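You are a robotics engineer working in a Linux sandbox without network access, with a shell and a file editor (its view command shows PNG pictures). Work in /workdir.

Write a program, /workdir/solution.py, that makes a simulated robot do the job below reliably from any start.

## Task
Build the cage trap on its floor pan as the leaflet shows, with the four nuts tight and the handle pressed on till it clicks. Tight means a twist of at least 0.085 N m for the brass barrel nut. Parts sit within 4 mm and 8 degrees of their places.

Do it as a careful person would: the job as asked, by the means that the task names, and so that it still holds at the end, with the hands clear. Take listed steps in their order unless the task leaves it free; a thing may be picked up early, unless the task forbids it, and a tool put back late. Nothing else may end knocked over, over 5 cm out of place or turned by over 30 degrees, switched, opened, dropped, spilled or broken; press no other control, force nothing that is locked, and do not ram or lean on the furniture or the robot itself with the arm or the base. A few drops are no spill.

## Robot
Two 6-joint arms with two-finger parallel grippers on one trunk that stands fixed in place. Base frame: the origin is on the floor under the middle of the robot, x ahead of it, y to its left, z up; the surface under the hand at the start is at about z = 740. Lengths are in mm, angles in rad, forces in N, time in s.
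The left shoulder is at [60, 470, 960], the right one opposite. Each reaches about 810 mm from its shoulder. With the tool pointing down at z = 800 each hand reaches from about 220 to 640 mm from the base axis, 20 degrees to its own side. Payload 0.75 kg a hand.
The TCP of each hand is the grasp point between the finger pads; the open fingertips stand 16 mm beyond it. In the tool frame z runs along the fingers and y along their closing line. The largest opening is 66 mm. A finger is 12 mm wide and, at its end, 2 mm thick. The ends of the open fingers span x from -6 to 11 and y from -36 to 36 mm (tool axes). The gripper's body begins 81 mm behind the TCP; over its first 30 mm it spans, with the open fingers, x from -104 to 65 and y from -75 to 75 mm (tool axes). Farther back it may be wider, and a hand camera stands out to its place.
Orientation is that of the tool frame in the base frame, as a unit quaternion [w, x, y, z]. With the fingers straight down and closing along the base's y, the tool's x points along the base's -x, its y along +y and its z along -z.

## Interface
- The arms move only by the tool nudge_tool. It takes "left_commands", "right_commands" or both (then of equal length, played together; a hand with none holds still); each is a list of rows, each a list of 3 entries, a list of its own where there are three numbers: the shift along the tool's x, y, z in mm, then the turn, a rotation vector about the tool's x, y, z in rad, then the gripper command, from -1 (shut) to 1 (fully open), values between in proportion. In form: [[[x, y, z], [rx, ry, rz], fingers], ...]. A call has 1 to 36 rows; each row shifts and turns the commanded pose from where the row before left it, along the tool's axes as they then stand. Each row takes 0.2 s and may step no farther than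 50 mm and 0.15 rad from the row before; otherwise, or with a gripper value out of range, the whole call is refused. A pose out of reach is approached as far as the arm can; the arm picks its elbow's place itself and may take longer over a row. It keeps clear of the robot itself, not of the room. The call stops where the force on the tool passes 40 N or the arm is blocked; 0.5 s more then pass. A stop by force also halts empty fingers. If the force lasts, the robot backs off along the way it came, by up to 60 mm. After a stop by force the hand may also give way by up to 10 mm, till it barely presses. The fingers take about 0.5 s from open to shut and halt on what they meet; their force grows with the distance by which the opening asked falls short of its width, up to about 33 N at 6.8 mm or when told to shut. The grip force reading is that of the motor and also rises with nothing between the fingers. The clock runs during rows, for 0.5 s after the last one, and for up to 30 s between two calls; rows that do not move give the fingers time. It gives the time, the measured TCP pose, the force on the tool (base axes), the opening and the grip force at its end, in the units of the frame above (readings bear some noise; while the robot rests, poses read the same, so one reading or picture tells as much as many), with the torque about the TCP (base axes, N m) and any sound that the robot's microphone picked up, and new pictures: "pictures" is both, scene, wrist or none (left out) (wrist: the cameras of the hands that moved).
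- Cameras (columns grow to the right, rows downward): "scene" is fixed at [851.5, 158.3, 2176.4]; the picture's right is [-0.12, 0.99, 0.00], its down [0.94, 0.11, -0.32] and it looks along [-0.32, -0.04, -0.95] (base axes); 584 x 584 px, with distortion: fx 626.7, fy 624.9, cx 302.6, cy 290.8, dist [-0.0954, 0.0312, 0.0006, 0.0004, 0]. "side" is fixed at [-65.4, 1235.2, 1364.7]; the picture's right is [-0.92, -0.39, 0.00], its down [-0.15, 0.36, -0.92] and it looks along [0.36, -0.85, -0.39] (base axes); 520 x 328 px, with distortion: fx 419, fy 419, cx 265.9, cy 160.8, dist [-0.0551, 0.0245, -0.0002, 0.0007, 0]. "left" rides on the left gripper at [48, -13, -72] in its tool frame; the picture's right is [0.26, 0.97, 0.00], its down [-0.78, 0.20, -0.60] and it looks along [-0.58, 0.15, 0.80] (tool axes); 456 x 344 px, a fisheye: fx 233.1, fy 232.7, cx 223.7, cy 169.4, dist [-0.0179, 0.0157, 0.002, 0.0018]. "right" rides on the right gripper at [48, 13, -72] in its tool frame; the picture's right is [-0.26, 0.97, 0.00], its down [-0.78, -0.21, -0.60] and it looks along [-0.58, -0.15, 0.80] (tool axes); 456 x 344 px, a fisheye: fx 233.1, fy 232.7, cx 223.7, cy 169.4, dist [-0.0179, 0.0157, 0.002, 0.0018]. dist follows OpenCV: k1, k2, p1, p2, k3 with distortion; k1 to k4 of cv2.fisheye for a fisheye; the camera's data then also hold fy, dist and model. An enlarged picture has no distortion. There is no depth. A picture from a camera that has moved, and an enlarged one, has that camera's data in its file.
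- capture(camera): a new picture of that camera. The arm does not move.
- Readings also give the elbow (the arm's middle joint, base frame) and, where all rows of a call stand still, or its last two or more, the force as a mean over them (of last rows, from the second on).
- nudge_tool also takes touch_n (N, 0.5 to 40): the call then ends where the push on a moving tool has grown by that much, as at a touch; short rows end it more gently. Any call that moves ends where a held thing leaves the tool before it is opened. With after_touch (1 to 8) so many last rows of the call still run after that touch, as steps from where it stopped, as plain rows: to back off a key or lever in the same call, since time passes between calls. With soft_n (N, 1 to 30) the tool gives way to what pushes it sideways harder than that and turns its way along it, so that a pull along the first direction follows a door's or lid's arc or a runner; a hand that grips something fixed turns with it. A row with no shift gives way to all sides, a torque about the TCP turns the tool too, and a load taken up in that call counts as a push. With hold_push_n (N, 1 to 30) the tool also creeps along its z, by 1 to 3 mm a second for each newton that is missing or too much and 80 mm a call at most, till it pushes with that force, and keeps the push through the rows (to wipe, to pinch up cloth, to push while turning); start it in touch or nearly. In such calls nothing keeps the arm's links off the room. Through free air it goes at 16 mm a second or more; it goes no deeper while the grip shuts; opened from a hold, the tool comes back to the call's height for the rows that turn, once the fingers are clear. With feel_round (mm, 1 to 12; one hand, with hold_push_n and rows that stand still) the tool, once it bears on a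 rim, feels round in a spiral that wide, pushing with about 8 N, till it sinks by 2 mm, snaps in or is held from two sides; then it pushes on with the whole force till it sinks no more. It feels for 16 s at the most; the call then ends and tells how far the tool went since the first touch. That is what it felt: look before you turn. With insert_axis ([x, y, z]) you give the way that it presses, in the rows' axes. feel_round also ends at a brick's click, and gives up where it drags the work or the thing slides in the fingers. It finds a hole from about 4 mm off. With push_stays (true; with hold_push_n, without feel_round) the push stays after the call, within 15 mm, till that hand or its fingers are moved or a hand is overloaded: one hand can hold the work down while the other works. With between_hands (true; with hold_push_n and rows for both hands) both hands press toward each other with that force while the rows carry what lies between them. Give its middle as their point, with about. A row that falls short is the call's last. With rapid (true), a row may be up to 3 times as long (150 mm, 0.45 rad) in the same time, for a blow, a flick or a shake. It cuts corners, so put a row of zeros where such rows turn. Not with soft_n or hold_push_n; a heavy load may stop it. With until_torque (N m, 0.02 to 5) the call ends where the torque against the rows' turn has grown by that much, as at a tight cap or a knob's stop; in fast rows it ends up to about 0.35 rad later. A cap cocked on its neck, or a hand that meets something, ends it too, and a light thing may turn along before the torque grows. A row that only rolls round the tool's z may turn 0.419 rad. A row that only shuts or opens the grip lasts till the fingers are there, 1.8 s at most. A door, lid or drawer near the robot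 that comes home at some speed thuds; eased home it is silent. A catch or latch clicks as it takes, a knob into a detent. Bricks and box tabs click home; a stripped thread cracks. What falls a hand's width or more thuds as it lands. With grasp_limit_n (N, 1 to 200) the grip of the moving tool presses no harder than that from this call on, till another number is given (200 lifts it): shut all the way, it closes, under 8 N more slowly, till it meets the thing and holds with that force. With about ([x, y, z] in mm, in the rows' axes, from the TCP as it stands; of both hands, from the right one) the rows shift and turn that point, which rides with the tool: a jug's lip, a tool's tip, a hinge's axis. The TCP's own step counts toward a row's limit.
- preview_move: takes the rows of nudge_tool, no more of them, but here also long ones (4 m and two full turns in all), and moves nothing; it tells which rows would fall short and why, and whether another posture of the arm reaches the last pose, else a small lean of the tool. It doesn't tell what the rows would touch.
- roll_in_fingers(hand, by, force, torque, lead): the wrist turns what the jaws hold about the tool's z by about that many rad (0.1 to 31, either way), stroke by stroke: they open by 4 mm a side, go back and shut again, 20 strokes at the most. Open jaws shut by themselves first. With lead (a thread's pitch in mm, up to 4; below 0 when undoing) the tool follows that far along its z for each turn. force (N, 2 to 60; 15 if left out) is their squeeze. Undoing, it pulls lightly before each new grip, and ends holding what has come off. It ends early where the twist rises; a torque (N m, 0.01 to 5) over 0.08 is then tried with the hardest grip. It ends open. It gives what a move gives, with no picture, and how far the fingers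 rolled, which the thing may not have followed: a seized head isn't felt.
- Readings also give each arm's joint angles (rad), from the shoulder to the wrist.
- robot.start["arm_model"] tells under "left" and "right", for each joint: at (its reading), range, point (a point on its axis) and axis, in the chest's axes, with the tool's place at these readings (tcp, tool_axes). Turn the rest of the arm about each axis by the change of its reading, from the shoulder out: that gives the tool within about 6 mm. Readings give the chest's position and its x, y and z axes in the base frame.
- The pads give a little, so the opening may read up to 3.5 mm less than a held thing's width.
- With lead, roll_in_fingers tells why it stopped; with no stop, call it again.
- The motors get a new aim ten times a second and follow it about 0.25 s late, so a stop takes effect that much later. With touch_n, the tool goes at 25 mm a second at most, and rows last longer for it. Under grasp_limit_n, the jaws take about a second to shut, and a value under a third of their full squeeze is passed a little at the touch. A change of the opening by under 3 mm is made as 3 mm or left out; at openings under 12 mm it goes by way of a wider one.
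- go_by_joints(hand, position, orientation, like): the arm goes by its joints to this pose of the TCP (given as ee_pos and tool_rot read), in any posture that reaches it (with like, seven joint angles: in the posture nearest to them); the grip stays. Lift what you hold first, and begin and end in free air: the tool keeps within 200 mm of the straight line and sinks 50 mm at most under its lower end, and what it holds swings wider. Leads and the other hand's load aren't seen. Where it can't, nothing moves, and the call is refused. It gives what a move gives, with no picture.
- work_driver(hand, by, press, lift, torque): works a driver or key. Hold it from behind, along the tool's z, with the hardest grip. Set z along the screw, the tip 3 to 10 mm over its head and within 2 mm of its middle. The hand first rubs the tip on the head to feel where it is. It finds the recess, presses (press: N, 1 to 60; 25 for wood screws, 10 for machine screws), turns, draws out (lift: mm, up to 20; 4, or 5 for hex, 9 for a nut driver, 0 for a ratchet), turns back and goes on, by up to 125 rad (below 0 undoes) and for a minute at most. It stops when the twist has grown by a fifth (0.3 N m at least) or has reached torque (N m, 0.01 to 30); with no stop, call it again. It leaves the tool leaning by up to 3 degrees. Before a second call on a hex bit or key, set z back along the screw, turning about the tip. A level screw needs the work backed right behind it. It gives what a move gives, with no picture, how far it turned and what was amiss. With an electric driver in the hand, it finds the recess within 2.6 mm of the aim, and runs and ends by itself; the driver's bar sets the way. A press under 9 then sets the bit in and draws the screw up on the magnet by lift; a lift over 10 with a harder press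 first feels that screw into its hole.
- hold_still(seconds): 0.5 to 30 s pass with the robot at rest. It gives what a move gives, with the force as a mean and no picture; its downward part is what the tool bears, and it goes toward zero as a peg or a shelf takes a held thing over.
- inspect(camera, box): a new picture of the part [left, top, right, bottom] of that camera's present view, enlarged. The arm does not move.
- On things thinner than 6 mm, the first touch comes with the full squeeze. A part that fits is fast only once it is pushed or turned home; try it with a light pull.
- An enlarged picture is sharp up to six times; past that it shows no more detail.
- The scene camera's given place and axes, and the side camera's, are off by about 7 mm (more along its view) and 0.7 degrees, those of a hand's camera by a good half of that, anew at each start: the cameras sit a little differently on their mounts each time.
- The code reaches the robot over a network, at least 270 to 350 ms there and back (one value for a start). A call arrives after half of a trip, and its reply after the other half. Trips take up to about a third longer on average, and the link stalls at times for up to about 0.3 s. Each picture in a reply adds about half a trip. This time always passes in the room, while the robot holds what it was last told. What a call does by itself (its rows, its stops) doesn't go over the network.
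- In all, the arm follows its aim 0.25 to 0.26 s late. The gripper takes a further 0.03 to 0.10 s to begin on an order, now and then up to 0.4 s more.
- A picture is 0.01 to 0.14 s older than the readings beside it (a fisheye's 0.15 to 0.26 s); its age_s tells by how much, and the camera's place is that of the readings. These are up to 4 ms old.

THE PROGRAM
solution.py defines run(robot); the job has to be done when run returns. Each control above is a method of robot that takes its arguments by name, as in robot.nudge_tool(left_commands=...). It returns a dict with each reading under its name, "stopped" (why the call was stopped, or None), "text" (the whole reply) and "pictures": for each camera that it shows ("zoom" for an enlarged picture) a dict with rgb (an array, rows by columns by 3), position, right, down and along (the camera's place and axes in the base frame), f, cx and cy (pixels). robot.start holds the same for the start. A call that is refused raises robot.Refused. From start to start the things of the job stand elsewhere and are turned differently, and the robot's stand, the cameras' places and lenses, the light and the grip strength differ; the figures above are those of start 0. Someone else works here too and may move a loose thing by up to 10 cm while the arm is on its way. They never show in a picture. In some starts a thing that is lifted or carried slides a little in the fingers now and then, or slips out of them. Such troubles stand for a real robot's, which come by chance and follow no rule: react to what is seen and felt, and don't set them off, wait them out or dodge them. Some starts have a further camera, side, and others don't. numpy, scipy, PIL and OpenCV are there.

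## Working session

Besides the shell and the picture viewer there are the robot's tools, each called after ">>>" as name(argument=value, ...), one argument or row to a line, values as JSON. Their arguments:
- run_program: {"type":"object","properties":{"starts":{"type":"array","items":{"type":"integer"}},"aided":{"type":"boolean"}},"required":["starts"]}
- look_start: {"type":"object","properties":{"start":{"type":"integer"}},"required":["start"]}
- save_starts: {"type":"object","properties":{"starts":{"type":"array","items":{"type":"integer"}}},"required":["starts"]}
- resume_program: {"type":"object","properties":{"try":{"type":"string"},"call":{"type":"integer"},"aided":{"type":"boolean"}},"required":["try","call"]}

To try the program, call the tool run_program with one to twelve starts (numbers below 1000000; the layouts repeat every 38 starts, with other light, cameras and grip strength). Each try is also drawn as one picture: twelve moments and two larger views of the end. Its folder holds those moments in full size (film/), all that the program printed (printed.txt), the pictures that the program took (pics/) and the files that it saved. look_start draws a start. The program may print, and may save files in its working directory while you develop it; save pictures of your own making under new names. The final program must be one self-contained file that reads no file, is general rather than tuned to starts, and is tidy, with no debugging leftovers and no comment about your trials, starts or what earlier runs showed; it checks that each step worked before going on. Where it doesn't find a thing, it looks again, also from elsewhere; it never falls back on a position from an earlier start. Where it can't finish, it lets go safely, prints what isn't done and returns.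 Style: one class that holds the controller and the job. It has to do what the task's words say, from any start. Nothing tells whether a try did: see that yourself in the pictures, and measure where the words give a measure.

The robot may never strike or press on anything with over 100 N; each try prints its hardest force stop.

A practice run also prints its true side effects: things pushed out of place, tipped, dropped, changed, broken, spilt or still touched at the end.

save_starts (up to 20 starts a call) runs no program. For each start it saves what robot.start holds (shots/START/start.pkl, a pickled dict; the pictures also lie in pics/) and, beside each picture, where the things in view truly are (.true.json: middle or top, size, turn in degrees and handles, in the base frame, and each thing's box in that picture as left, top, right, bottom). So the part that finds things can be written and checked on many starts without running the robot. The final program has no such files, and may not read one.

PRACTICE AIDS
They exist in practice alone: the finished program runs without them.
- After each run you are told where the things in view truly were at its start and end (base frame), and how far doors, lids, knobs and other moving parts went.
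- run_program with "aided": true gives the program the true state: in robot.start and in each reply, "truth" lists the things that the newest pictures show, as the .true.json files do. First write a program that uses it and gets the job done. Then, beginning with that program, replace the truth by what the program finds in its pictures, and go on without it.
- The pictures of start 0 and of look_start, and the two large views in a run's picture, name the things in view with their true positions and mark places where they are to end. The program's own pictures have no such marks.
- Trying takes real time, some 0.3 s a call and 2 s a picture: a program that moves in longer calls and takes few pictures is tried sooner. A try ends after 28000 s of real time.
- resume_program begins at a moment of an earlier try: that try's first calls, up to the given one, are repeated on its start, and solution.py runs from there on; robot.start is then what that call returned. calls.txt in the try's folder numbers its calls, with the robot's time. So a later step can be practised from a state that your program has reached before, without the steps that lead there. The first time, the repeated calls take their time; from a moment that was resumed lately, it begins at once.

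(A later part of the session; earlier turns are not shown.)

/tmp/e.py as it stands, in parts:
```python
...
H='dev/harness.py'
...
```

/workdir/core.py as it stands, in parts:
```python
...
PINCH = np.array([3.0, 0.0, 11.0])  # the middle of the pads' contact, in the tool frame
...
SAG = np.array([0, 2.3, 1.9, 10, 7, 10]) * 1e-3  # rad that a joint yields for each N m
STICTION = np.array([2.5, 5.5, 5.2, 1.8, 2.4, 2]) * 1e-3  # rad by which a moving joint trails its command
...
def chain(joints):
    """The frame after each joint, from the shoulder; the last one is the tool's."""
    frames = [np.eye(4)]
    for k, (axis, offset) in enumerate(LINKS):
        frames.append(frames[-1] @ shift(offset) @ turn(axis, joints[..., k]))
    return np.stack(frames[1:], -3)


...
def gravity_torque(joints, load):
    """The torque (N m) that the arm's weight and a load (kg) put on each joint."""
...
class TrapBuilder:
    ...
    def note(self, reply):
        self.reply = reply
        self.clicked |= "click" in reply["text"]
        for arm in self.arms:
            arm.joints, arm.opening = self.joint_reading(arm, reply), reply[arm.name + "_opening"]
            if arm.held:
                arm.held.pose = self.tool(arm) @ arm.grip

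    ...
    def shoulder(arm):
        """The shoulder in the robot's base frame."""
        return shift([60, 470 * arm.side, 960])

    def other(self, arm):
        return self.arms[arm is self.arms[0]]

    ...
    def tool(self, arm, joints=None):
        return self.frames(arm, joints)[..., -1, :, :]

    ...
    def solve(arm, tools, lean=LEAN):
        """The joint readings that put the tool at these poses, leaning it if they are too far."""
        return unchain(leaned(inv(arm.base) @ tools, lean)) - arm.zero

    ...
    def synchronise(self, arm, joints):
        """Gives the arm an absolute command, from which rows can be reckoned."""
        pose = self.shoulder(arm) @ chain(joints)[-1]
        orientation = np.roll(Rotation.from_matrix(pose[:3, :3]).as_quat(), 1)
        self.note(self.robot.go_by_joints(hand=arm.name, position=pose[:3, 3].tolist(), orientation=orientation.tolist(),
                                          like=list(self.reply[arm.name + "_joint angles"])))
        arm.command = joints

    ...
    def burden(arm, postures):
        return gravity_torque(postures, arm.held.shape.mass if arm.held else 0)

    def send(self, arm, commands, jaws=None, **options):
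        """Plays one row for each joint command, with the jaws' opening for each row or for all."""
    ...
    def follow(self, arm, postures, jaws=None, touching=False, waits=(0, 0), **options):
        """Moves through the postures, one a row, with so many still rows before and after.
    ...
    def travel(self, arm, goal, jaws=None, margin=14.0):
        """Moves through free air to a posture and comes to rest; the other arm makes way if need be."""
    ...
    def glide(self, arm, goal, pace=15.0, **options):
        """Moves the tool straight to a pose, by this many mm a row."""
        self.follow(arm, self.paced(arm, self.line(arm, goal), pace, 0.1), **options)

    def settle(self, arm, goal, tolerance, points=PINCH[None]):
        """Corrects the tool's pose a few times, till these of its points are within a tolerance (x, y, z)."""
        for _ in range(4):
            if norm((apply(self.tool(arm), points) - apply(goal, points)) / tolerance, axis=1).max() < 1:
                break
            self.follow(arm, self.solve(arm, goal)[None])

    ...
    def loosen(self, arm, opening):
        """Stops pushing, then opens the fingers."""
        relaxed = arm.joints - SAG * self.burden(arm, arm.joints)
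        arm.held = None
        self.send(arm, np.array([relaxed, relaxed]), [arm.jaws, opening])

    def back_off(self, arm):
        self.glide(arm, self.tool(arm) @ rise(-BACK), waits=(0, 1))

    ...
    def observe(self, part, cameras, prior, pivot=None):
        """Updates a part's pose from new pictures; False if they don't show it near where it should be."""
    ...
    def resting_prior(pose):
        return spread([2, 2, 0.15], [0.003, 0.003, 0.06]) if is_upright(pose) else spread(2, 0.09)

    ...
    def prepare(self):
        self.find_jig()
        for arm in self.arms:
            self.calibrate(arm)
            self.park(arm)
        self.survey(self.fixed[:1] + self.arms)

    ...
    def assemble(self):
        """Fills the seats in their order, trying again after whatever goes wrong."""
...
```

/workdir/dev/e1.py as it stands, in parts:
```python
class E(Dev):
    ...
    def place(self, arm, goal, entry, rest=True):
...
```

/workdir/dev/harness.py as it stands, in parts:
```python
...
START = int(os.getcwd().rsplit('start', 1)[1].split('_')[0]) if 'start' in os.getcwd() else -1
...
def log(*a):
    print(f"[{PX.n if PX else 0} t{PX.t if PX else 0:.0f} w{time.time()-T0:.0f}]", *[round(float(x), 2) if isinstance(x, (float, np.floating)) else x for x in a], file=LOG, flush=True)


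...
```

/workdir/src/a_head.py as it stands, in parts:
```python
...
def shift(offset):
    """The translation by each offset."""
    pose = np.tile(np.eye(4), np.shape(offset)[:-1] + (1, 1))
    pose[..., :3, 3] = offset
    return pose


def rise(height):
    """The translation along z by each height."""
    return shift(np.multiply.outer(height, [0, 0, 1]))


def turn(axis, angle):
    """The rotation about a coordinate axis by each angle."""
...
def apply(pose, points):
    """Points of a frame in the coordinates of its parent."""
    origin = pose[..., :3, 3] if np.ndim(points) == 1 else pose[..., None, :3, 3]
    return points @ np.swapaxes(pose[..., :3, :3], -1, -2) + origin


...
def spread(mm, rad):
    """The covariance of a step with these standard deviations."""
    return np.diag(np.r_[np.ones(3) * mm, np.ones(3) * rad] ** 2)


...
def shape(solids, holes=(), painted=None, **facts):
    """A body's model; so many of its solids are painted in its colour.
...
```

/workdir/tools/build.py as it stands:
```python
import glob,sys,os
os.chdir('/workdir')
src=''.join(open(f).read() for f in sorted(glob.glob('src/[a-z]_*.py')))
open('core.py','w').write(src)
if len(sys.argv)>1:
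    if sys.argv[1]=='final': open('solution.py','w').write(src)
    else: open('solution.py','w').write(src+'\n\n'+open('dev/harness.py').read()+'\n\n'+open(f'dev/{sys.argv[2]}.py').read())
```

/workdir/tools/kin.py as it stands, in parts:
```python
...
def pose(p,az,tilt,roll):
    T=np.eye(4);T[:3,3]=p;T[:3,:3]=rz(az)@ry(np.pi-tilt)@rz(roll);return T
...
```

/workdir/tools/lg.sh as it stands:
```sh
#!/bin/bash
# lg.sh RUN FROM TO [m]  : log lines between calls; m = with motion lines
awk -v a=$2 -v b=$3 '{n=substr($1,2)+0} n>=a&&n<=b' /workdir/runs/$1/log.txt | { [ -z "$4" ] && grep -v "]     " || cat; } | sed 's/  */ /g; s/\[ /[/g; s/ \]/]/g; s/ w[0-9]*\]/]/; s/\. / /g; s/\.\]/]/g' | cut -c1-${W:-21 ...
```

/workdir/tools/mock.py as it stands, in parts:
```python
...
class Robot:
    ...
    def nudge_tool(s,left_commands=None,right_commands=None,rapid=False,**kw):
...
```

```bash
cd /workdir && sed -n '744,752p' runs/017_start15/replies.txt | cut -c1-400; ls runs/017_start15; grep -n -E "^(74[4-9]|750)\b" runs/017_start15/calls.txt | cut -c1-500; cat runs/017_start15/printed.txt | tail; grep -n -i -E "click|sound|heard" runs/017_start15/*.txt | grep -v "has not clicked" | head
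```

```text
744 nudge_tool t=1361.5 left joints allow a turn about the tool's z of: [2.094, -3.84]
745 nudge_tool t=1362.9 left joints allow a turn about the tool's z of: [2.094, -3.84]
746 nudge_tool t=1364.4 left joints allow a turn about the tool's z of: [2.094, -3.84]
747 nudge_tool t=1365.9 left joints allow a turn about the tool's z of: [2.094, -3.84]
748 nudge_tool t=1367.3 left joints allow a turn about the tool's z of: [2.094, -3.84]
749 nudge_tool t=1368.8 left joints allow a turn about the tool's z of: [2.094, -3.84]
750 nudge_tool t=1370.0 left joints allow a turn about the tool's z of: [2.094, -3.84]
751 nudge_tool t=1371.4 left joints allow a turn about the tool's z of: [2.094, -3.84]
752 nudge_tool t=1372.6 left joints allow a turn about the tool's z of: [2.094, -3.84]
calls.txt
dbg
film
film.png
log.txt
pics
printed.txt
replies.txt
solution.py
state
744:744 1361.5 s nudge_tool
745:745 1362.9 s nudge_tool
746:746 1364.4 s nudge_tool
747:747 1365.9 s nudge_tool
748:748 1367.3 s nudge_tool
749:749 1368.8 s nudge_tool
750:750 1370.0 s nudge_tool
Trying again, since the right arm was stopped: stopped in row 6 (right hand): the held thing left the tool; the commanded pose is now the measured one.
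Trying again, since the handle has not clicked.
Trying again, since the handle has not clicked.
Trying again, since the handle has not clicked.
Trying again, since the handle has not clicked.
Trying again, since the handle has not clicked.
Trying again, since the handle has not clicked.
Trying again, since the handle has not clicked.
Stopped, since the handle does not get to its place. Not done: handle, lever, shutter.
runs/017_start15/log.txt:469:[524 t943 w1683] SOUND stopped in row 6 (right hand): the held thing left the tool; the commanded pose is now the measured one ["right joints allow a turn about the tool's z of: [3.142, -2.793]", 'stopped in row 6 (right hand): the held thing left the tool; the commanded pose is now the measured one']
```

View /workdir/start0/pics/000_scene.png

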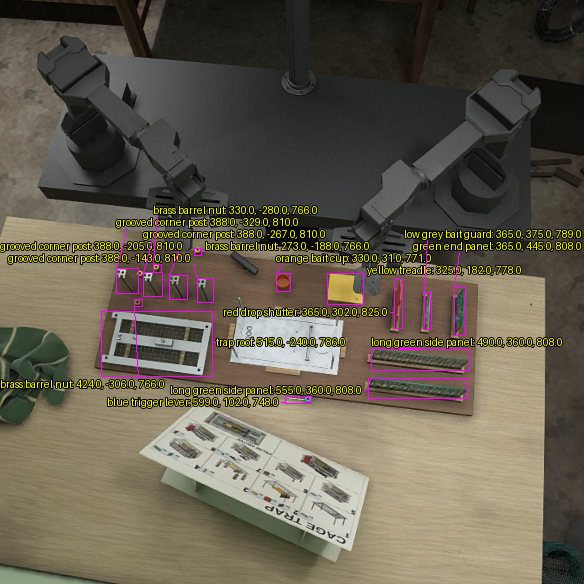

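```bash
cd /workdir && W=170 tools/lg.sh 017_start6 712 775 m
```

```text
[712 t1240] observe measure nut True match 0.54 0.56 347 step [-0.22 0.12 -0.9 -2.18 -0.15 0.28] at [51.96 -111.7 122.43] true [52 -111 121]
[713 t1245] r tighten 10 at [55.21 -111.76 122.55] miss [2.6 -1.7 -0.9 1.6 -0.5 -0.9] F [-1 -2.5 -1.1] [0.1 0.01 0.02] o 12.7
[714 t1248] r tighten 10 at [54.15 -108.23 124.47] miss [2.1 1.2 0.8 -2.2 -3 -6.9] F [-4 -2.6 0.4] [-0.01 -0.04 -0.03] o 25.8
[715 t1252] r tighten 10 at [55.13 -111.63 123.74] miss [2.5 -1.6 0.5 3.6 -6.3 -3.2] F [-0.8 -3.7 -0.2] [0.08 -0.03 0.04] o 12.7
[716 t1256] r tighten 10 at [53.89 -107.93 122.75] miss [1.9 1.5 -0.7 -1.9 -4.5 -4] F [-5.6 -3.9 0.2] [0 -0.09 -0.04] o 25.8
[717 t1260] r tighten 10 at [55.74 -111.56 121.69] miss [3.1 -1.5 -1.3 0.3 0.8 -5.3] F [-2.7 -5.7 -1.2] [0.08 0.02 0.08] o 12.7
[718 t1264] r tighten 10 at [52.57 -109.44 122.99] miss [0.5 -0 -0.2 -2.4 -1.2 -12.4] F [-6.3 -3.2 0.7] [0.01 -0.02 0] o 25.8
[719 t1268] r tighten 10 at [56.03 -111.61 122.53] miss [3.4 -1.6 -0.3 -0.5 -3.7 -1.5] F [-1.1 -4.3 -0.9] [0.07 -0.02 0.03] o 12.7
[720 t1272] r tighten 10 at [55.11 -108.62 125.24] miss [3.1 0.8 2.2 -3.3 -4.6 -8.8] F [-5.4 -2.4 0.8] [-0.03 -0.02 -0.03] o 25.8
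[721 t1276] r tighten 10 at [55.4 -111.65 122.24] miss [2.8 -1.6 -0.4 2.3 0.6 -2.8] F [-2.4 -3.7 0.3] [0.06 0.01 -0.04] o 12.7
[722 t1280] r tighten 10 at [54.57 -108.17 123.14] miss [2.5 1.2 0.3 -1.6 -5.4 -10.1] F [-6.1 -3.2 -0.6] [-0.01 -0.01 -0.01] o 25.8
[723 t1285] r tighten 10 at [55.34 -111.7 120.85] miss [2.7 -1.7 -1.6 -0.6 3.3 -1.6] F [-1.5 -3.8 -1.5] [0.09 0 0.03] o 12.7
[724 t1288] r tighten 10 at [52.52 -108.8 122.45] miss [0.5 0.6 -0.2 0.1 -1.4 -7.1] F [-4.6 -3 -0.1] [-0.01 -0.03 -0.04] o 25.6
[726 t1288] observe measure nut True match 0.54 0.55 349 step [0.71 -0.03 -1.24 -0.72 0.41 0.02] at [52.67 -111.73 121.19] true [52 -111 120]
[727 t1294] r tighten 10 at [56.47 -111.59 121.33] miss [3.9 -1.5 -0.9 1 -2.7 -6.4] F [-0.1 -3.2 -0.9] [0.08 -0.06 0.03] o 12.7
[728 t1297] r tighten 10 at [53.96 -108.89 120.82] miss [1.9 0.5 -1.6 -5.4 -1.1 -8.8] F [-5.7 -3 -1.7] [0 -0.06 -0.05] o 25.8
[729 t1301] r tighten 10 at [55.92 -111.7 120.79] miss [3.3 -1.7 -1.2 -2.1 1.7 -5.7] F [-2.4 -4.7 -1.7] [0.08 -0.06 0.04] o 12.6
[730 t1305] r tighten 10 at [54.56 -108.77 122.95] miss [2.5 0.6 0.8 -3.1 -3.4 -8.1] F [-5.6 -3.4 0] [0 -0.06 0] o 25.6
[731 t1309] r tighten 10 at [57.26 -111.63 121.17] miss [4.6 -1.6 -0.6 -1.5 1.3 0.6] F [-2.1 -4 -0.3] [0.06 -0.02 0.04] o 12.7
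[732 t1313] r tighten 10 at [53.73 -108.29 121.18] miss [1.7 1.1 -0.8 1.3 -2.2 -6.8] F [-5.9 -3.8 0.1] [0.01 -0.05 0.01] o 25.8
[733 t1317] r tighten 10 at [55.05 -111.72 121.91] miss [2.4 -1.7 0.3 2.1 -3.7 -4] F [-2.3 -3 -1.4] [0.09 -0.01 -0.01] o 12.7
[734 t1321] r tighten 10 at [52.86 -108.95 121.57] miss [0.8 0.4 -0.2 -3.6 -6 -9.7] F [-6 -3.5 -0.8] [-0.01 -0.07 0] o 25.8
[735 t1325] r tighten 10 at [56.07 -111.68 120.32] miss [3.5 -1.6 -1.1 -2.2 -0.3 -4.5] F [-0.5 -2.9 -2.1] [0.06 -0.01 0] o 12.7
[736 t1328] r tighten 10 at [53.24 -108.65 120.54] miss [1.2 0.7 -1.1 -2.1 1.9 -8.3] F [-5 -3.8 -0.3] [0.02 -0.05 0.03] o 25.8
[737 t1331] SOUND stopped in row 5 (right hand): the held thing left the tool; the commanded pose is now the measured one ["right joints allow a turn about the tool's z o
[738 t1332] RECOVER RuntimeError: the right arm was stopped: stopped in row 5 (right hand): the held thing left the tool; the commanded pose is now the measured one
[740 t1336] r glide<back_off<recover<recover 5 at [37.8 -136.35 164.98] miss [0.8 -1.2 2.2 2.6 -6 0.9] F [4.8 2.6 -1] [0.01 -0.11 -0.01] o 23.5
[741 t1338] r traverse<travel<tighten 4 at [52.12 -110.15 149.22] miss [0.1 -0.8 -1.5 -2.9 1.6 -6.4] F [-6.3 -3.1 -0.1] [-0.01 -0.12 -0.04] o 26.5
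[743 t1338] observe measure nut True match 0.56 0.57 347 step [-0.69 0.15 -1.01 0.72 10.72 1.33] at [51.97 -111.59 120.18] true [52 -111 119]
[744 t1341] r glide<tighten 4 at [51.12 -110.34 119] miss [-0.9 -0.9 -2.9 -5 6.1 2.1] F [-3.6 -1.6 -0.2] [-0.04 0.01 0.03] o 26.5
[745 t1342] r settle<tighten 1 at [52.57 -108.18 127.35] miss [0.5 1.2 5.5 8.5 -7.6 -0.2] F [5.4 3.4 -1.7] [-0.09 0.06 0.03] o 26.5
[746 t1343] r settle<tighten 1 at [50.24 -110.56 120.31] miss [-1.8 -1.2 -1.6 -4.5 9.6 3.1] F [-5.1 -4.4 0.2] [0.08 -0.01 -0.04] o 26.5
[747 t1344] r settle<tighten 1 at [52.56 -106.2 126.11] miss [0.5 3.2 4.2 5.1 -9.7 3.2] F [-3 -1.3 -0.3] [0.03 -0.01 -0.04] o 26.5
[748 t1345] r settle<tighten 1 at [54.28 -109.29 122.18] miss [2.3 0.1 0.3 2.5 -7 -5.4] F [4.2 2.2 -0.7] [0.04 -0.02 0.01] o 26.5
[749 t1349] r tighten 10 at [55.18 -111.67 120.8] miss [2.6 -1.6 -0.4 -2.4 -1.9 2.2] F [-0.3 -2.5 0.2] [0.07 -0.02 0.05] o 12.7
[750 t1352] r tighten 10 at [52.73 -110.52 120.23] miss [0.7 -1.1 -1.2 -3.6 4.3 -4.9] F [-5.4 -3 -0.2] [-0.06 -0.09 -0.04] o 25.6
[751 t1356] r tighten 10 at [55.11 -111.57 120.33] miss [2.5 -1.5 -0.7 1.7 -4.6 1] F [-2.9 -4.9 0.3] [0.07 0.03 0] o 13.3
[752 t1360] r tighten 10 at [53.43 -110.48 121.25] miss [1.4 -1.1 0.1 -2.8 2.3 -4.6] F [-4.9 -3.4 -0.6] [-0.01 -0.04 0] o 26.2
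[753 t1364] r tighten 10 at [54.42 -111.56 120.92] miss [1.8 -1.5 0.1 2.1 -1.6 3] F [-2.2 -4.4 -0.9] [0.08 0.02 0.01] o 13.4
[754 t1367] r tighten 10 at [54.2 -111.52 120.62] miss [2.2 -2.1 -0.4 -1.7 -1 -9.1] F [-4.9 -3 0.4] [0.01 -0.02 -0.04] o 26.5
[755 t1371] r tighten 10 at [54.75 -111.55 121.04] miss [2.1 -1.5 0.5 0.9 -1.6 5] F [-3.2 -3.9 0] [0.11 -0.05 0.06] o 13.6
[756 t1375] r tighten 10 at [53.53 -111.51 119.81] miss [1.5 -2.1 -1 -3.6 -2.1 -8.1] F [-4.8 -3.2 1.5] [0.01 -0.08 -0.01] o 26.5
[757 t1379] r tighten 10 at [55.1 -111.58 119.75] miss [2.5 -1.5 -0.6 4.1 -5 2.1] F [-2.2 -2.5 0.8] [0.06 -0.02 0.03] o 13.6
[758 t1383] r tighten 10 at [53.25 -110.7 119.09] miss [1.2 -1.3 -1.5 -4.6 3.4 -10] F [-5.3 -3 1.1] [-0.01 -0.03 -0.01] o 26.5
[759 t1387] r tighten 10 at [54.63 -111.65 120.48] miss [2 -1.6 0.3 0.5 -3.2 -0.9] F [-0.5 -1.9 -0.9] [0.08 -0.01 0.07] o 13.4
[760 t1390] r tighten 10 at [53.55 -109.7 118.71] miss [1.5 -0.3 -1.7 -1 0.9 -6.1] F [-5.8 -3.3 0.2] [-0.01 -0.04 -0.02] o 26.3
[762 t1390] observe measure nut True match 0.52 0.53 355 step [0.56 -0.07 -0.26 0.8 -3.85 0.32] at [52.53 -111.66 119.92] true [52 -111 119]
[763 t1394] SOUND stopped in row 5 (right hand): the held thing left the tool; the commanded pose is now the measured one ["right joints allow a turn about the tool's z o
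[764 t1395] RECOVER RuntimeError: the right arm was stopped: stopped in row 5 (right hand): the held thing left the tool; the commanded pose is now the measured one
[766 t1399] r glide<back_off<recover<recover 5 at [35.23 -135.39 166.1] miss [-0 -0.6 2 3.3 -6.4 0.8] F [3.8 3.3 -1.1] [0 -0.05 -0.03] o 23.2
[767 t1401] r traverse<travel<tighten 4 at [51.83 -110.9 150.29] miss [-0.2 -1.5 -0.4 -2.1 2.3 -0.2] F [-5.3 -3.5 -1.6] [-0.01 -0.06 -0.02] o 26.3
[769 t1401] observe measure nut True match 0.59 0.58 352 step [-1.32 -0.07 0.04 -2.01 -0.82 1] at [51.22 -111.72 119.97] true [51 -111 119]
[770 t1404] r glide<tighten 5 at [51.7 -109.12 121.8] miss [-0.3 0.3 0.1 -3.7 0.6 1.1] F [0.9 0.2 1.5] [-0.05 0 0.02] o 26.3
[771 t1408] r tighten 10 at [54.88 -112.03 120.52] miss [2.3 -2 -0.5 -0.3 -0.3 0.2] F [-2 -2.5 -1.1] [0.05 -0.08 0.06] o 13.4
[772 t1412] r tighten 10 at [53.16 -109.86 120.51] miss [1.1 -0.5 -0.7 -4.2 2.4 -4.6] F [-4.2 -1.2 -0.3] [0 -0.06 -0.01] o 26.5
[773 t1415] SOUND stopped in row 5 (right hand): the held thing left the tool; the commanded pose is now the measured one ["right joints allow a turn about the tool's z o
[774 t1416] RECOVER RuntimeError: the right arm was stopped: stopped in row 5 (right hand): the held thing left the tool; the commanded pose is now the measured one
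```

```bash
cd /workdir
cat > dev/click.py <<'E'
class Exp(Dev):
    def say(self, tag, arm):
        r = self.reply
        log(tag, 'z', self.H.pose[:3, 3] - self.S.pose[:3, 3], 'tip', apply(self.tool(arm), PINCH), 'F', *self.force(arm), 'o', arm.opening, r['stopped'],
            [k for k in r if not k.startswith(('left_', 'right_', 'chest'))], [l[:300] for l in r['text'].split('\n') if not l.startswith(('left', 'right', 't:', 'chest', 'truth'))])

    def peek(self, arm):
        p0 = self.H.pose
        self.observe(self.H, [self.other(arm)], spread(1, 0.02)); log('   seen', self.H.pose[:3, 3] - self.S.pose[:3, 3], self.H.pose[:3, 2]); self.H.pose = p0

    def own(self, arm, place, tool0):
        for force in (8, 14, 20, 26, 32, 40):
            posture = self.solve(arm, rise(apply(self.tool(arm), PINCH)[Z] - apply(tool0, PINCH)[Z]) @ tool0)
            torque = gravity_torque(posture, -force / 9.81)
            push = np.clip(5 * (torque - gravity_torque(posture, 0)), -1, 1)
            with contextlib.suppress(RuntimeError):
                self.send(arm, np.linspace(arm.command, posture - SAG * torque - push * STICTION, 4)[1:])
            self.say(f'own {force}', arm)
            if force in (14, 32): self.peek(arm)
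            if self.clicked: return
        self.follow(arm, arm.joints[None], touching=True); self.say('relaxed', arm)

    def push(self, arm, place, tool0):
        axis = (self.shoulder(arm) @ chain(arm.command)[-1])[:3, :3].T @ [0, 0, -1]
        for force in (15, 30):
            self.note(self.robot.nudge_tool(**{arm.name + '_commands': [[[0, 0, 0], [0, 0, 0], -1]] * 12}, hold_push_n=force, insert_axis=axis.tolist()))
            self.say(f'push {force}', arm)
            self.peek(arm)
            if self.clicked: break
        self.synchronise(arm, arm.joints - SAG * self.burden(arm, arm.joints))

    def press(self, arm, place):
        self.H, self.S = arm.held, place.seat
        tool0 = place.pose @ inv(arm.grip)
        self.say('before', arm); self.peek(arm)
        for m in ([self.own, self.push] if START in (0, 6) else [self.push, self.own]):
            if not self.clicked: m(arm, place, tool0)
        if not self.clicked:
            self.loosen(arm, 30); self.back_off(arm); self.peek(arm)
            tool0 = self.S.pose @ rise(35) @ turn(Y, np.pi) @ shift(-PINCH)
            self.travel(arm, self.solve(arm, rise(25) @ tool0)); self.send(arm, arm.command[None], 0)
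            self.glide(arm, rise(5) @ tool0); self.settle(arm, rise(5) @ tool0, 1.5)
            self.glide(arm, rise(-2) @ tool0, touching=True)
            self.own(arm, place, tool0)
            self.back_off(arm); self.peek(arm)
            raise SystemExit


def run(robot):
    b = Exp(robot)
    try:
        b.prepare()
        roof = next(p for p in b.parts if p.shape.name == 'roof')
        b.observe(roof, b.fixed + b.arms, b.resting_prior(roof.pose))
        b.seats = [s for s in b.seats if s.shape.name in ('handle', 'lever')]
        for s in b.seats: s.pose = roof.pose @ rise(-108) @ s.pose
        b.assemble()
    except BaseException:
        log(traceback.format_exc()); print(traceback.format_exc()[-200:])
    log('END')
E
python3 tools/build.py dev click
```

```text
(no output)
```

>>> run_program(
  starts=[0,15,6,11],
)

```text
start 0: the program ran to its end; ended at 191 s after 123 calls; force stops 0; side effects: none; picture: runs/018_start0/film.png
truly, at the start (base frame, mm): yellow treadle middle [325.0, 182.0, 778.0], turned -90.0 degrees; orange bait cup middle [330.0, 31.0, 771.0], turned 30.0 degrees; grooved corner post middle [388.0, -143.0, 810.0], turned -90.0 degrees; grooved corner post middle [388.0, -205.0, 810.0], turned -90.0 degrees; grooved corner post middle [388.0, -267.0, 810.0], turned -90.0 degrees; grooved corner post middle [388.0, -329.0, 810.0], turned -90.0 degrees; long green side panel middle [555.0, 360.0, 808.0], turned -90.0 degrees; long green side panel middle [490.0, 360.0, 808.0], turned -90.0 degrees; green end panel middle [365.0, 445.0, 808.0], turned 0.0 degrees; low grey bait guard middle [365.0, 375.0, 789.0], turned 0.0 degrees; red drop shutter middle [365.0, 302.0, 825.0], turned 0.0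 degrees; trap roof middle [515.0, -240.0, 786.0], turned -90.0 degrees; blue trigger lever middle [599.0, 102.0, 748.0], turned -88.0 degrees; brass barrel nut middle [273.0, -188.0, 766.0], turned 21.0 degrees; brass barrel nut middle [330.0, -280.0, 766.0], turned 32.0 degrees; brass barrel nut middle [424.0, -306.0, 766.0], turned -177.0 degrees
truly, at the end (base frame, mm): yellow treadle middle [325.0, 183.0, 778.0], turned -90.0 degrees; orange bait cup middle [330.0, 31.0, 771.0], turned 30.0 degrees; grooved corner post middle [388.0, -143.0, 810.0], turned -90.0 degrees; grooved corner post middle [388.0, -205.0, 810.0], turned -90.0 degrees; grooved corner post middle [388.0, -267.0, 810.0], turned -90.0 degrees; grooved corner post middle [388.0, -329.0, 810.0], turned -90.0 degrees; long green side panel middle [555.0, 360.0, 808.0], turned -90.0 degrees; long green side panel middle [490.0, 360.0, 808.0], turned -90.0 degrees; green end panel middle [365.0, 445.0, 808.0], turned 0.0 degrees; low grey bait guard middle [365.0, 375.0, 789.0], turned 0.0 degrees; red drop shutter middle [365.0, 302.0, 825.0], turned 0.0 degrees; trap roof middle [520.0, -236.0, 786.0], turned -89.0 degrees; blue trigger lever middle [599.0, 102.0, 748.0], turned -88.0 degrees; brass barrel nut middle [273.0, -188.0, 766.0], turned 21.0 degrees; brass barrel nut middle [330.0, -280.0, 766.0], turned 32.0 degrees; brass barrel nut middle [424.0, -306.0, 766.0], turned -177.0 degrees
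)
    ~~~~~~~~^^^^^^^^^^^^^^^^^
  File "solution.py", line 1450, in put
    self.press(arm, place)
    ~~~~~~~~~~^^^^^^^^^^^^
  File "solution.py", line 1825, in press
    raise SystemExit
SystemExit

start 15: the program ran to its end; ended at 214 s after 132 calls; force stops 0; side effects: none; picture: runs/018_start15/film.png
truly, at the start (base frame, mm): yellow treadle middle [325.0, 182.0, 778.0], turned -90.0 degrees; orange bait cup middle [589.0, 101.0, 771.0], turned 55.0 degrees; grooved corner post middle [388.0, -143.0, 810.0], turned -90.0 degrees; grooved corner post middle [388.0, -205.0, 810.0], turned -90.0 degrees; grooved corner post middle [388.0, -267.0, 810.0], turned -90.0 degrees; grooved corner post middle [388.0, -329.0, 810.0], turned -90.0 degrees; long green side panel middle [555.0, 360.0, 808.0], turned -90.0 degrees; long green side panel middle [490.0, 360.0, 808.0], turned -90.0 degrees; green end panel middle [365.0, 445.0, 808.0], turned 0.0 degrees; low grey bait guard middle [365.0, 375.0, 789.0], turned 0.0 degrees; red drop shutter middle [365.0, 302.0, 825.0], turned 0.0 degrees; trap roof middle [515.0, -240.0, 786.0], turned -90.0 degrees; blue trigger lever middle [282.0, 321.0, 766.0], turned -80.0 degrees; brass barrel nut middle [355.0, -73.0, 766.0], turned 13.0 degrees; brass barrel nut middle [297.0, -314.0, 766.0], turned 47.0 degrees; brass barrel nut middle [346.0, -346.0, 766.0], turned 36.0 degrees
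truly, at the end (base frame, mm): yellow treadle middle [325.0, 183.0, 778.0], turned -90.0 degrees; orange bait cup middle [589.0, 101.0, 771.0], turned 55.0 degrees; grooved corner post middle [388.0, -143.0, 810.0], turned -90.0 degrees; grooved corner post middle [388.0, -205.0, 810.0], turned -90.0 degrees; grooved corner post middle [388.0, -267.0, 810.0], turned -90.0 degrees; grooved corner post middle [388.0, -329.0, 810.0], turned -90.0 degrees; long green side panel middle [555.0, 360.0, 808.0], turned -90.0 degrees; long green side panel middle [490.0, 360.0, 808.0], turned -90.0 degrees; green end panel middle [365.0, 445.0, 808.0], turned 0.0 degrees; low grey bait guard middle [365.0, 375.0, 789.0], turned 0.0 degrees; red drop shutter middle [365.0, 302.0, 825.0], turned 0.0 degrees; trap roof middle [515.0, -240.0, 786.0], turned -90.0 degrees; blue trigger lever middle [282.0, 321.0, 766.0], turned -80.0 degrees; brass barrel nut middle [355.0, -73.0, 766.0], turned 13.0 degrees; brass barrel nut middle [297.0, -314.0, 766.0], turned 47.0 degrees; brass barrel nut middle [346.0, -346.0, 766.0], turned 36.0 degrees
)
    ~~~~~~~~^^^^^^^^^^^^^^^^^
  File "solution.py", line 1450, in put
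    self.press(arm, place)
    ~~~~~~~~~~^^^^^^^^^^^^
  File "solution.py", line 1825, in press
    raise SystemExit
SystemExit

start 6: the program ran to its end; ended at 252 s after 158 calls; force stops 0; side effects: none; picture: runs/018_start6/film.png
truly, at the start (base frame, mm): yellow treadle middle [375.0, 182.0, 778.0], turned -90.0 degrees; orange bait cup middle [329.0, 26.0, 771.0], turned 85.0 degrees; grooved corner post middle [438.0, -143.0, 810.0], turned -90.0 degrees; grooved corner post middle [438.0, -205.0, 810.0], turned -90.0 degrees; grooved corner post middle [438.0, -267.0, 810.0], turned -90.0 degrees; grooved corner post middle [438.0, -329.0, 810.0], turned -90.0 degrees; long green side panel middle [605.0, 360.0, 808.0], turned -90.0 degrees; long green side panel middle [540.0, 360.0, 808.0], turned -90.0 degrees; green end panel middle [415.0, 445.0, 808.0], turned 0.0 degrees; low grey bait guard middle [415.0, 375.0, 789.0], turned 0.0 degrees; red drop shutter middle [415.0, 302.0, 825.0], turned 0.0 degrees; trap roof middle [565.0, -240.0, 786.0], turned -90.0 degrees; blue trigger lever middle [402.0, 74.0, 766.0], turned 39.0 degrees; brass barrel nut middle [343.0, -143.0, 766.0], turned 48.0 degrees; brass barrel nut middle [359.0, -266.0, 766.0], turned 180.0 degrees; brass barrel nut middle [477.0, -350.0, 766.0], turned 14.0 degrees
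truly, at the end (base frame, mm): yellow treadle middle [375.0, 183.0, 778.0], turned -90.0 degrees; orange bait cup middle [329.0, 26.0, 771.0], turned 85.0 degrees; grooved corner post middle [438.0, -143.0, 810.0], turned -90.0 degrees; grooved corner post middle [438.0, -205.0, 810.0], turned -90.0 degrees; grooved corner post middle [438.0, -267.0, 810.0], turned -90.0 degrees; grooved corner post middle [438.0, -329.0, 810.0], turned -90.0 degrees; long green side panel middle [605.0, 360.0, 808.0], turned -90.0 degrees; long green side panel middle [540.0, 360.0, 808.0], turned -90.0 degrees; green end panel middle [415.0, 445.0, 808.0], turned 0.0 degrees; low grey bait guard middle [415.0, 375.0, 789.0], turned 0.0 degrees; red drop shutter middle [415.0, 302.0, 825.0], turned 0.0 degrees; trap roof middle [574.0, -236.0, 786.0], turned -90.0 degrees; blue trigger lever middle [402.0, 74.0, 766.0], turned 39.0 degrees; brass barrel nut middle [343.0, -143.0, 766.0], turned 48.0 degrees; brass barrel nut middle [359.0, -266.0, 766.0], turned 180.0 degrees; brass barrel nut middle [477.0, -350.0, 766.0], turned 14.0 degrees
)
    ~~~~~~~~^^^^^^^^^^^^^^^^^
  File "solution.py", line 1450, in put
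    self.press(arm, place)
    ~~~~~~~~~~^^^^^^^^^^^^
  File "solution.py", line 1825, in press
    raise SystemExit
SystemExit

start 11: the program ran to its end; ended at 195 s after 127 calls; force stops 0; side effects: none; picture: runs/018_start11/film.png
truly, at the start (base frame, mm): yellow treadle middle [375.0, 183.0, 778.0], turned -90.0 degrees; orange bait cup middle [341.0, 103.0, 771.0], turned 115.0 degrees; grooved corner post middle [438.0, -143.0, 810.0], turned -90.0 degrees; grooved corner post middle [438.0, -205.0, 810.0], turned -90.0 degrees; grooved corner post middle [438.0, -267.0, 810.0], turned -90.0 degrees; grooved corner post middle [438.0, -329.0, 810.0], turned -90.0 degrees; long green side panel middle [605.0, 360.0, 808.0], turned -90.0 degrees; long green side panel middle [540.0, 360.0, 808.0], turned -90.0 degrees; green end panel middle [415.0, 445.0, 808.0], turned 0.0 degrees; low grey bait guard middle [415.0, 375.0, 789.0], turned 0.0 degrees; red drop shutter middle [415.0, 302.0, 825.0], turned 0.0 degrees; trap roof middle [565.0, -240.0, 786.0], turned -90.0 degrees; blue trigger lever middle [390.0, -10.0, 766.0], turned 8.0 degrees; brass barrel nut middle [450.0, -103.0, 766.0], turned -172.0 degrees; brass barrel nut middle [467.0, -362.0, 766.0], turned -71.0 degrees; brass barrel nut middle [389.0, -239.0, 766.0], turned 25.0 degrees
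truly, at the end (base frame, mm): yellow treadle middle [375.0, 183.0, 778.0], turned -90.0 degrees; orange bait cup middle [341.0, 103.0, 771.0], turned 115.0 degrees; grooved corner post middle [438.0, -143.0, 810.0], turned -90.0 degrees; grooved corner post middle [438.0, -205.0, 810.0], turned -90.0 degrees; grooved corner post middle [438.0, -267.0, 810.0], turned -90.0 degrees; grooved corner post middle [438.0, -329.0, 810.0], turned -90.0 degrees; long green side panel middle [605.0, 360.0, 808.0], turned -90.0 degrees; long green side panel middle [540.0, 360.0, 808.0], turned -90.0 degrees; green end panel middle [415.0, 445.0, 808.0], turned 0.0 degrees; low grey bait guard middle [415.0, 375.0, 789.0], turned 0.0 degrees; red drop shutter middle [415.0, 302.0, 825.0], turned 0.0 degrees; trap roof middle [564.0, -241.0, 786.0], turned -89.0 degrees; blue trigger lever middle [390.0, -10.0, 766.0], turned 8.0 degrees; brass barrel nut middle [450.0, -103.0, 766.0], turned -172.0 degrees; brass barrel nut middle [467.0, -362.0, 766.0], turned -71.0 degrees; brass barrel nut middle [389.0, -239.0, 766.0], turned 25.0 degrees
)
    ~~~~~~~~^^^^^^^^^^^^^^^^^
  File "solution.py", line 1450, in put
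    self.press(arm, place)
    ~~~~~~~~~~^^^^^^^^^^^^
  File "solution.py", line 1825, in press
    raise SystemExit
SystemExit
```

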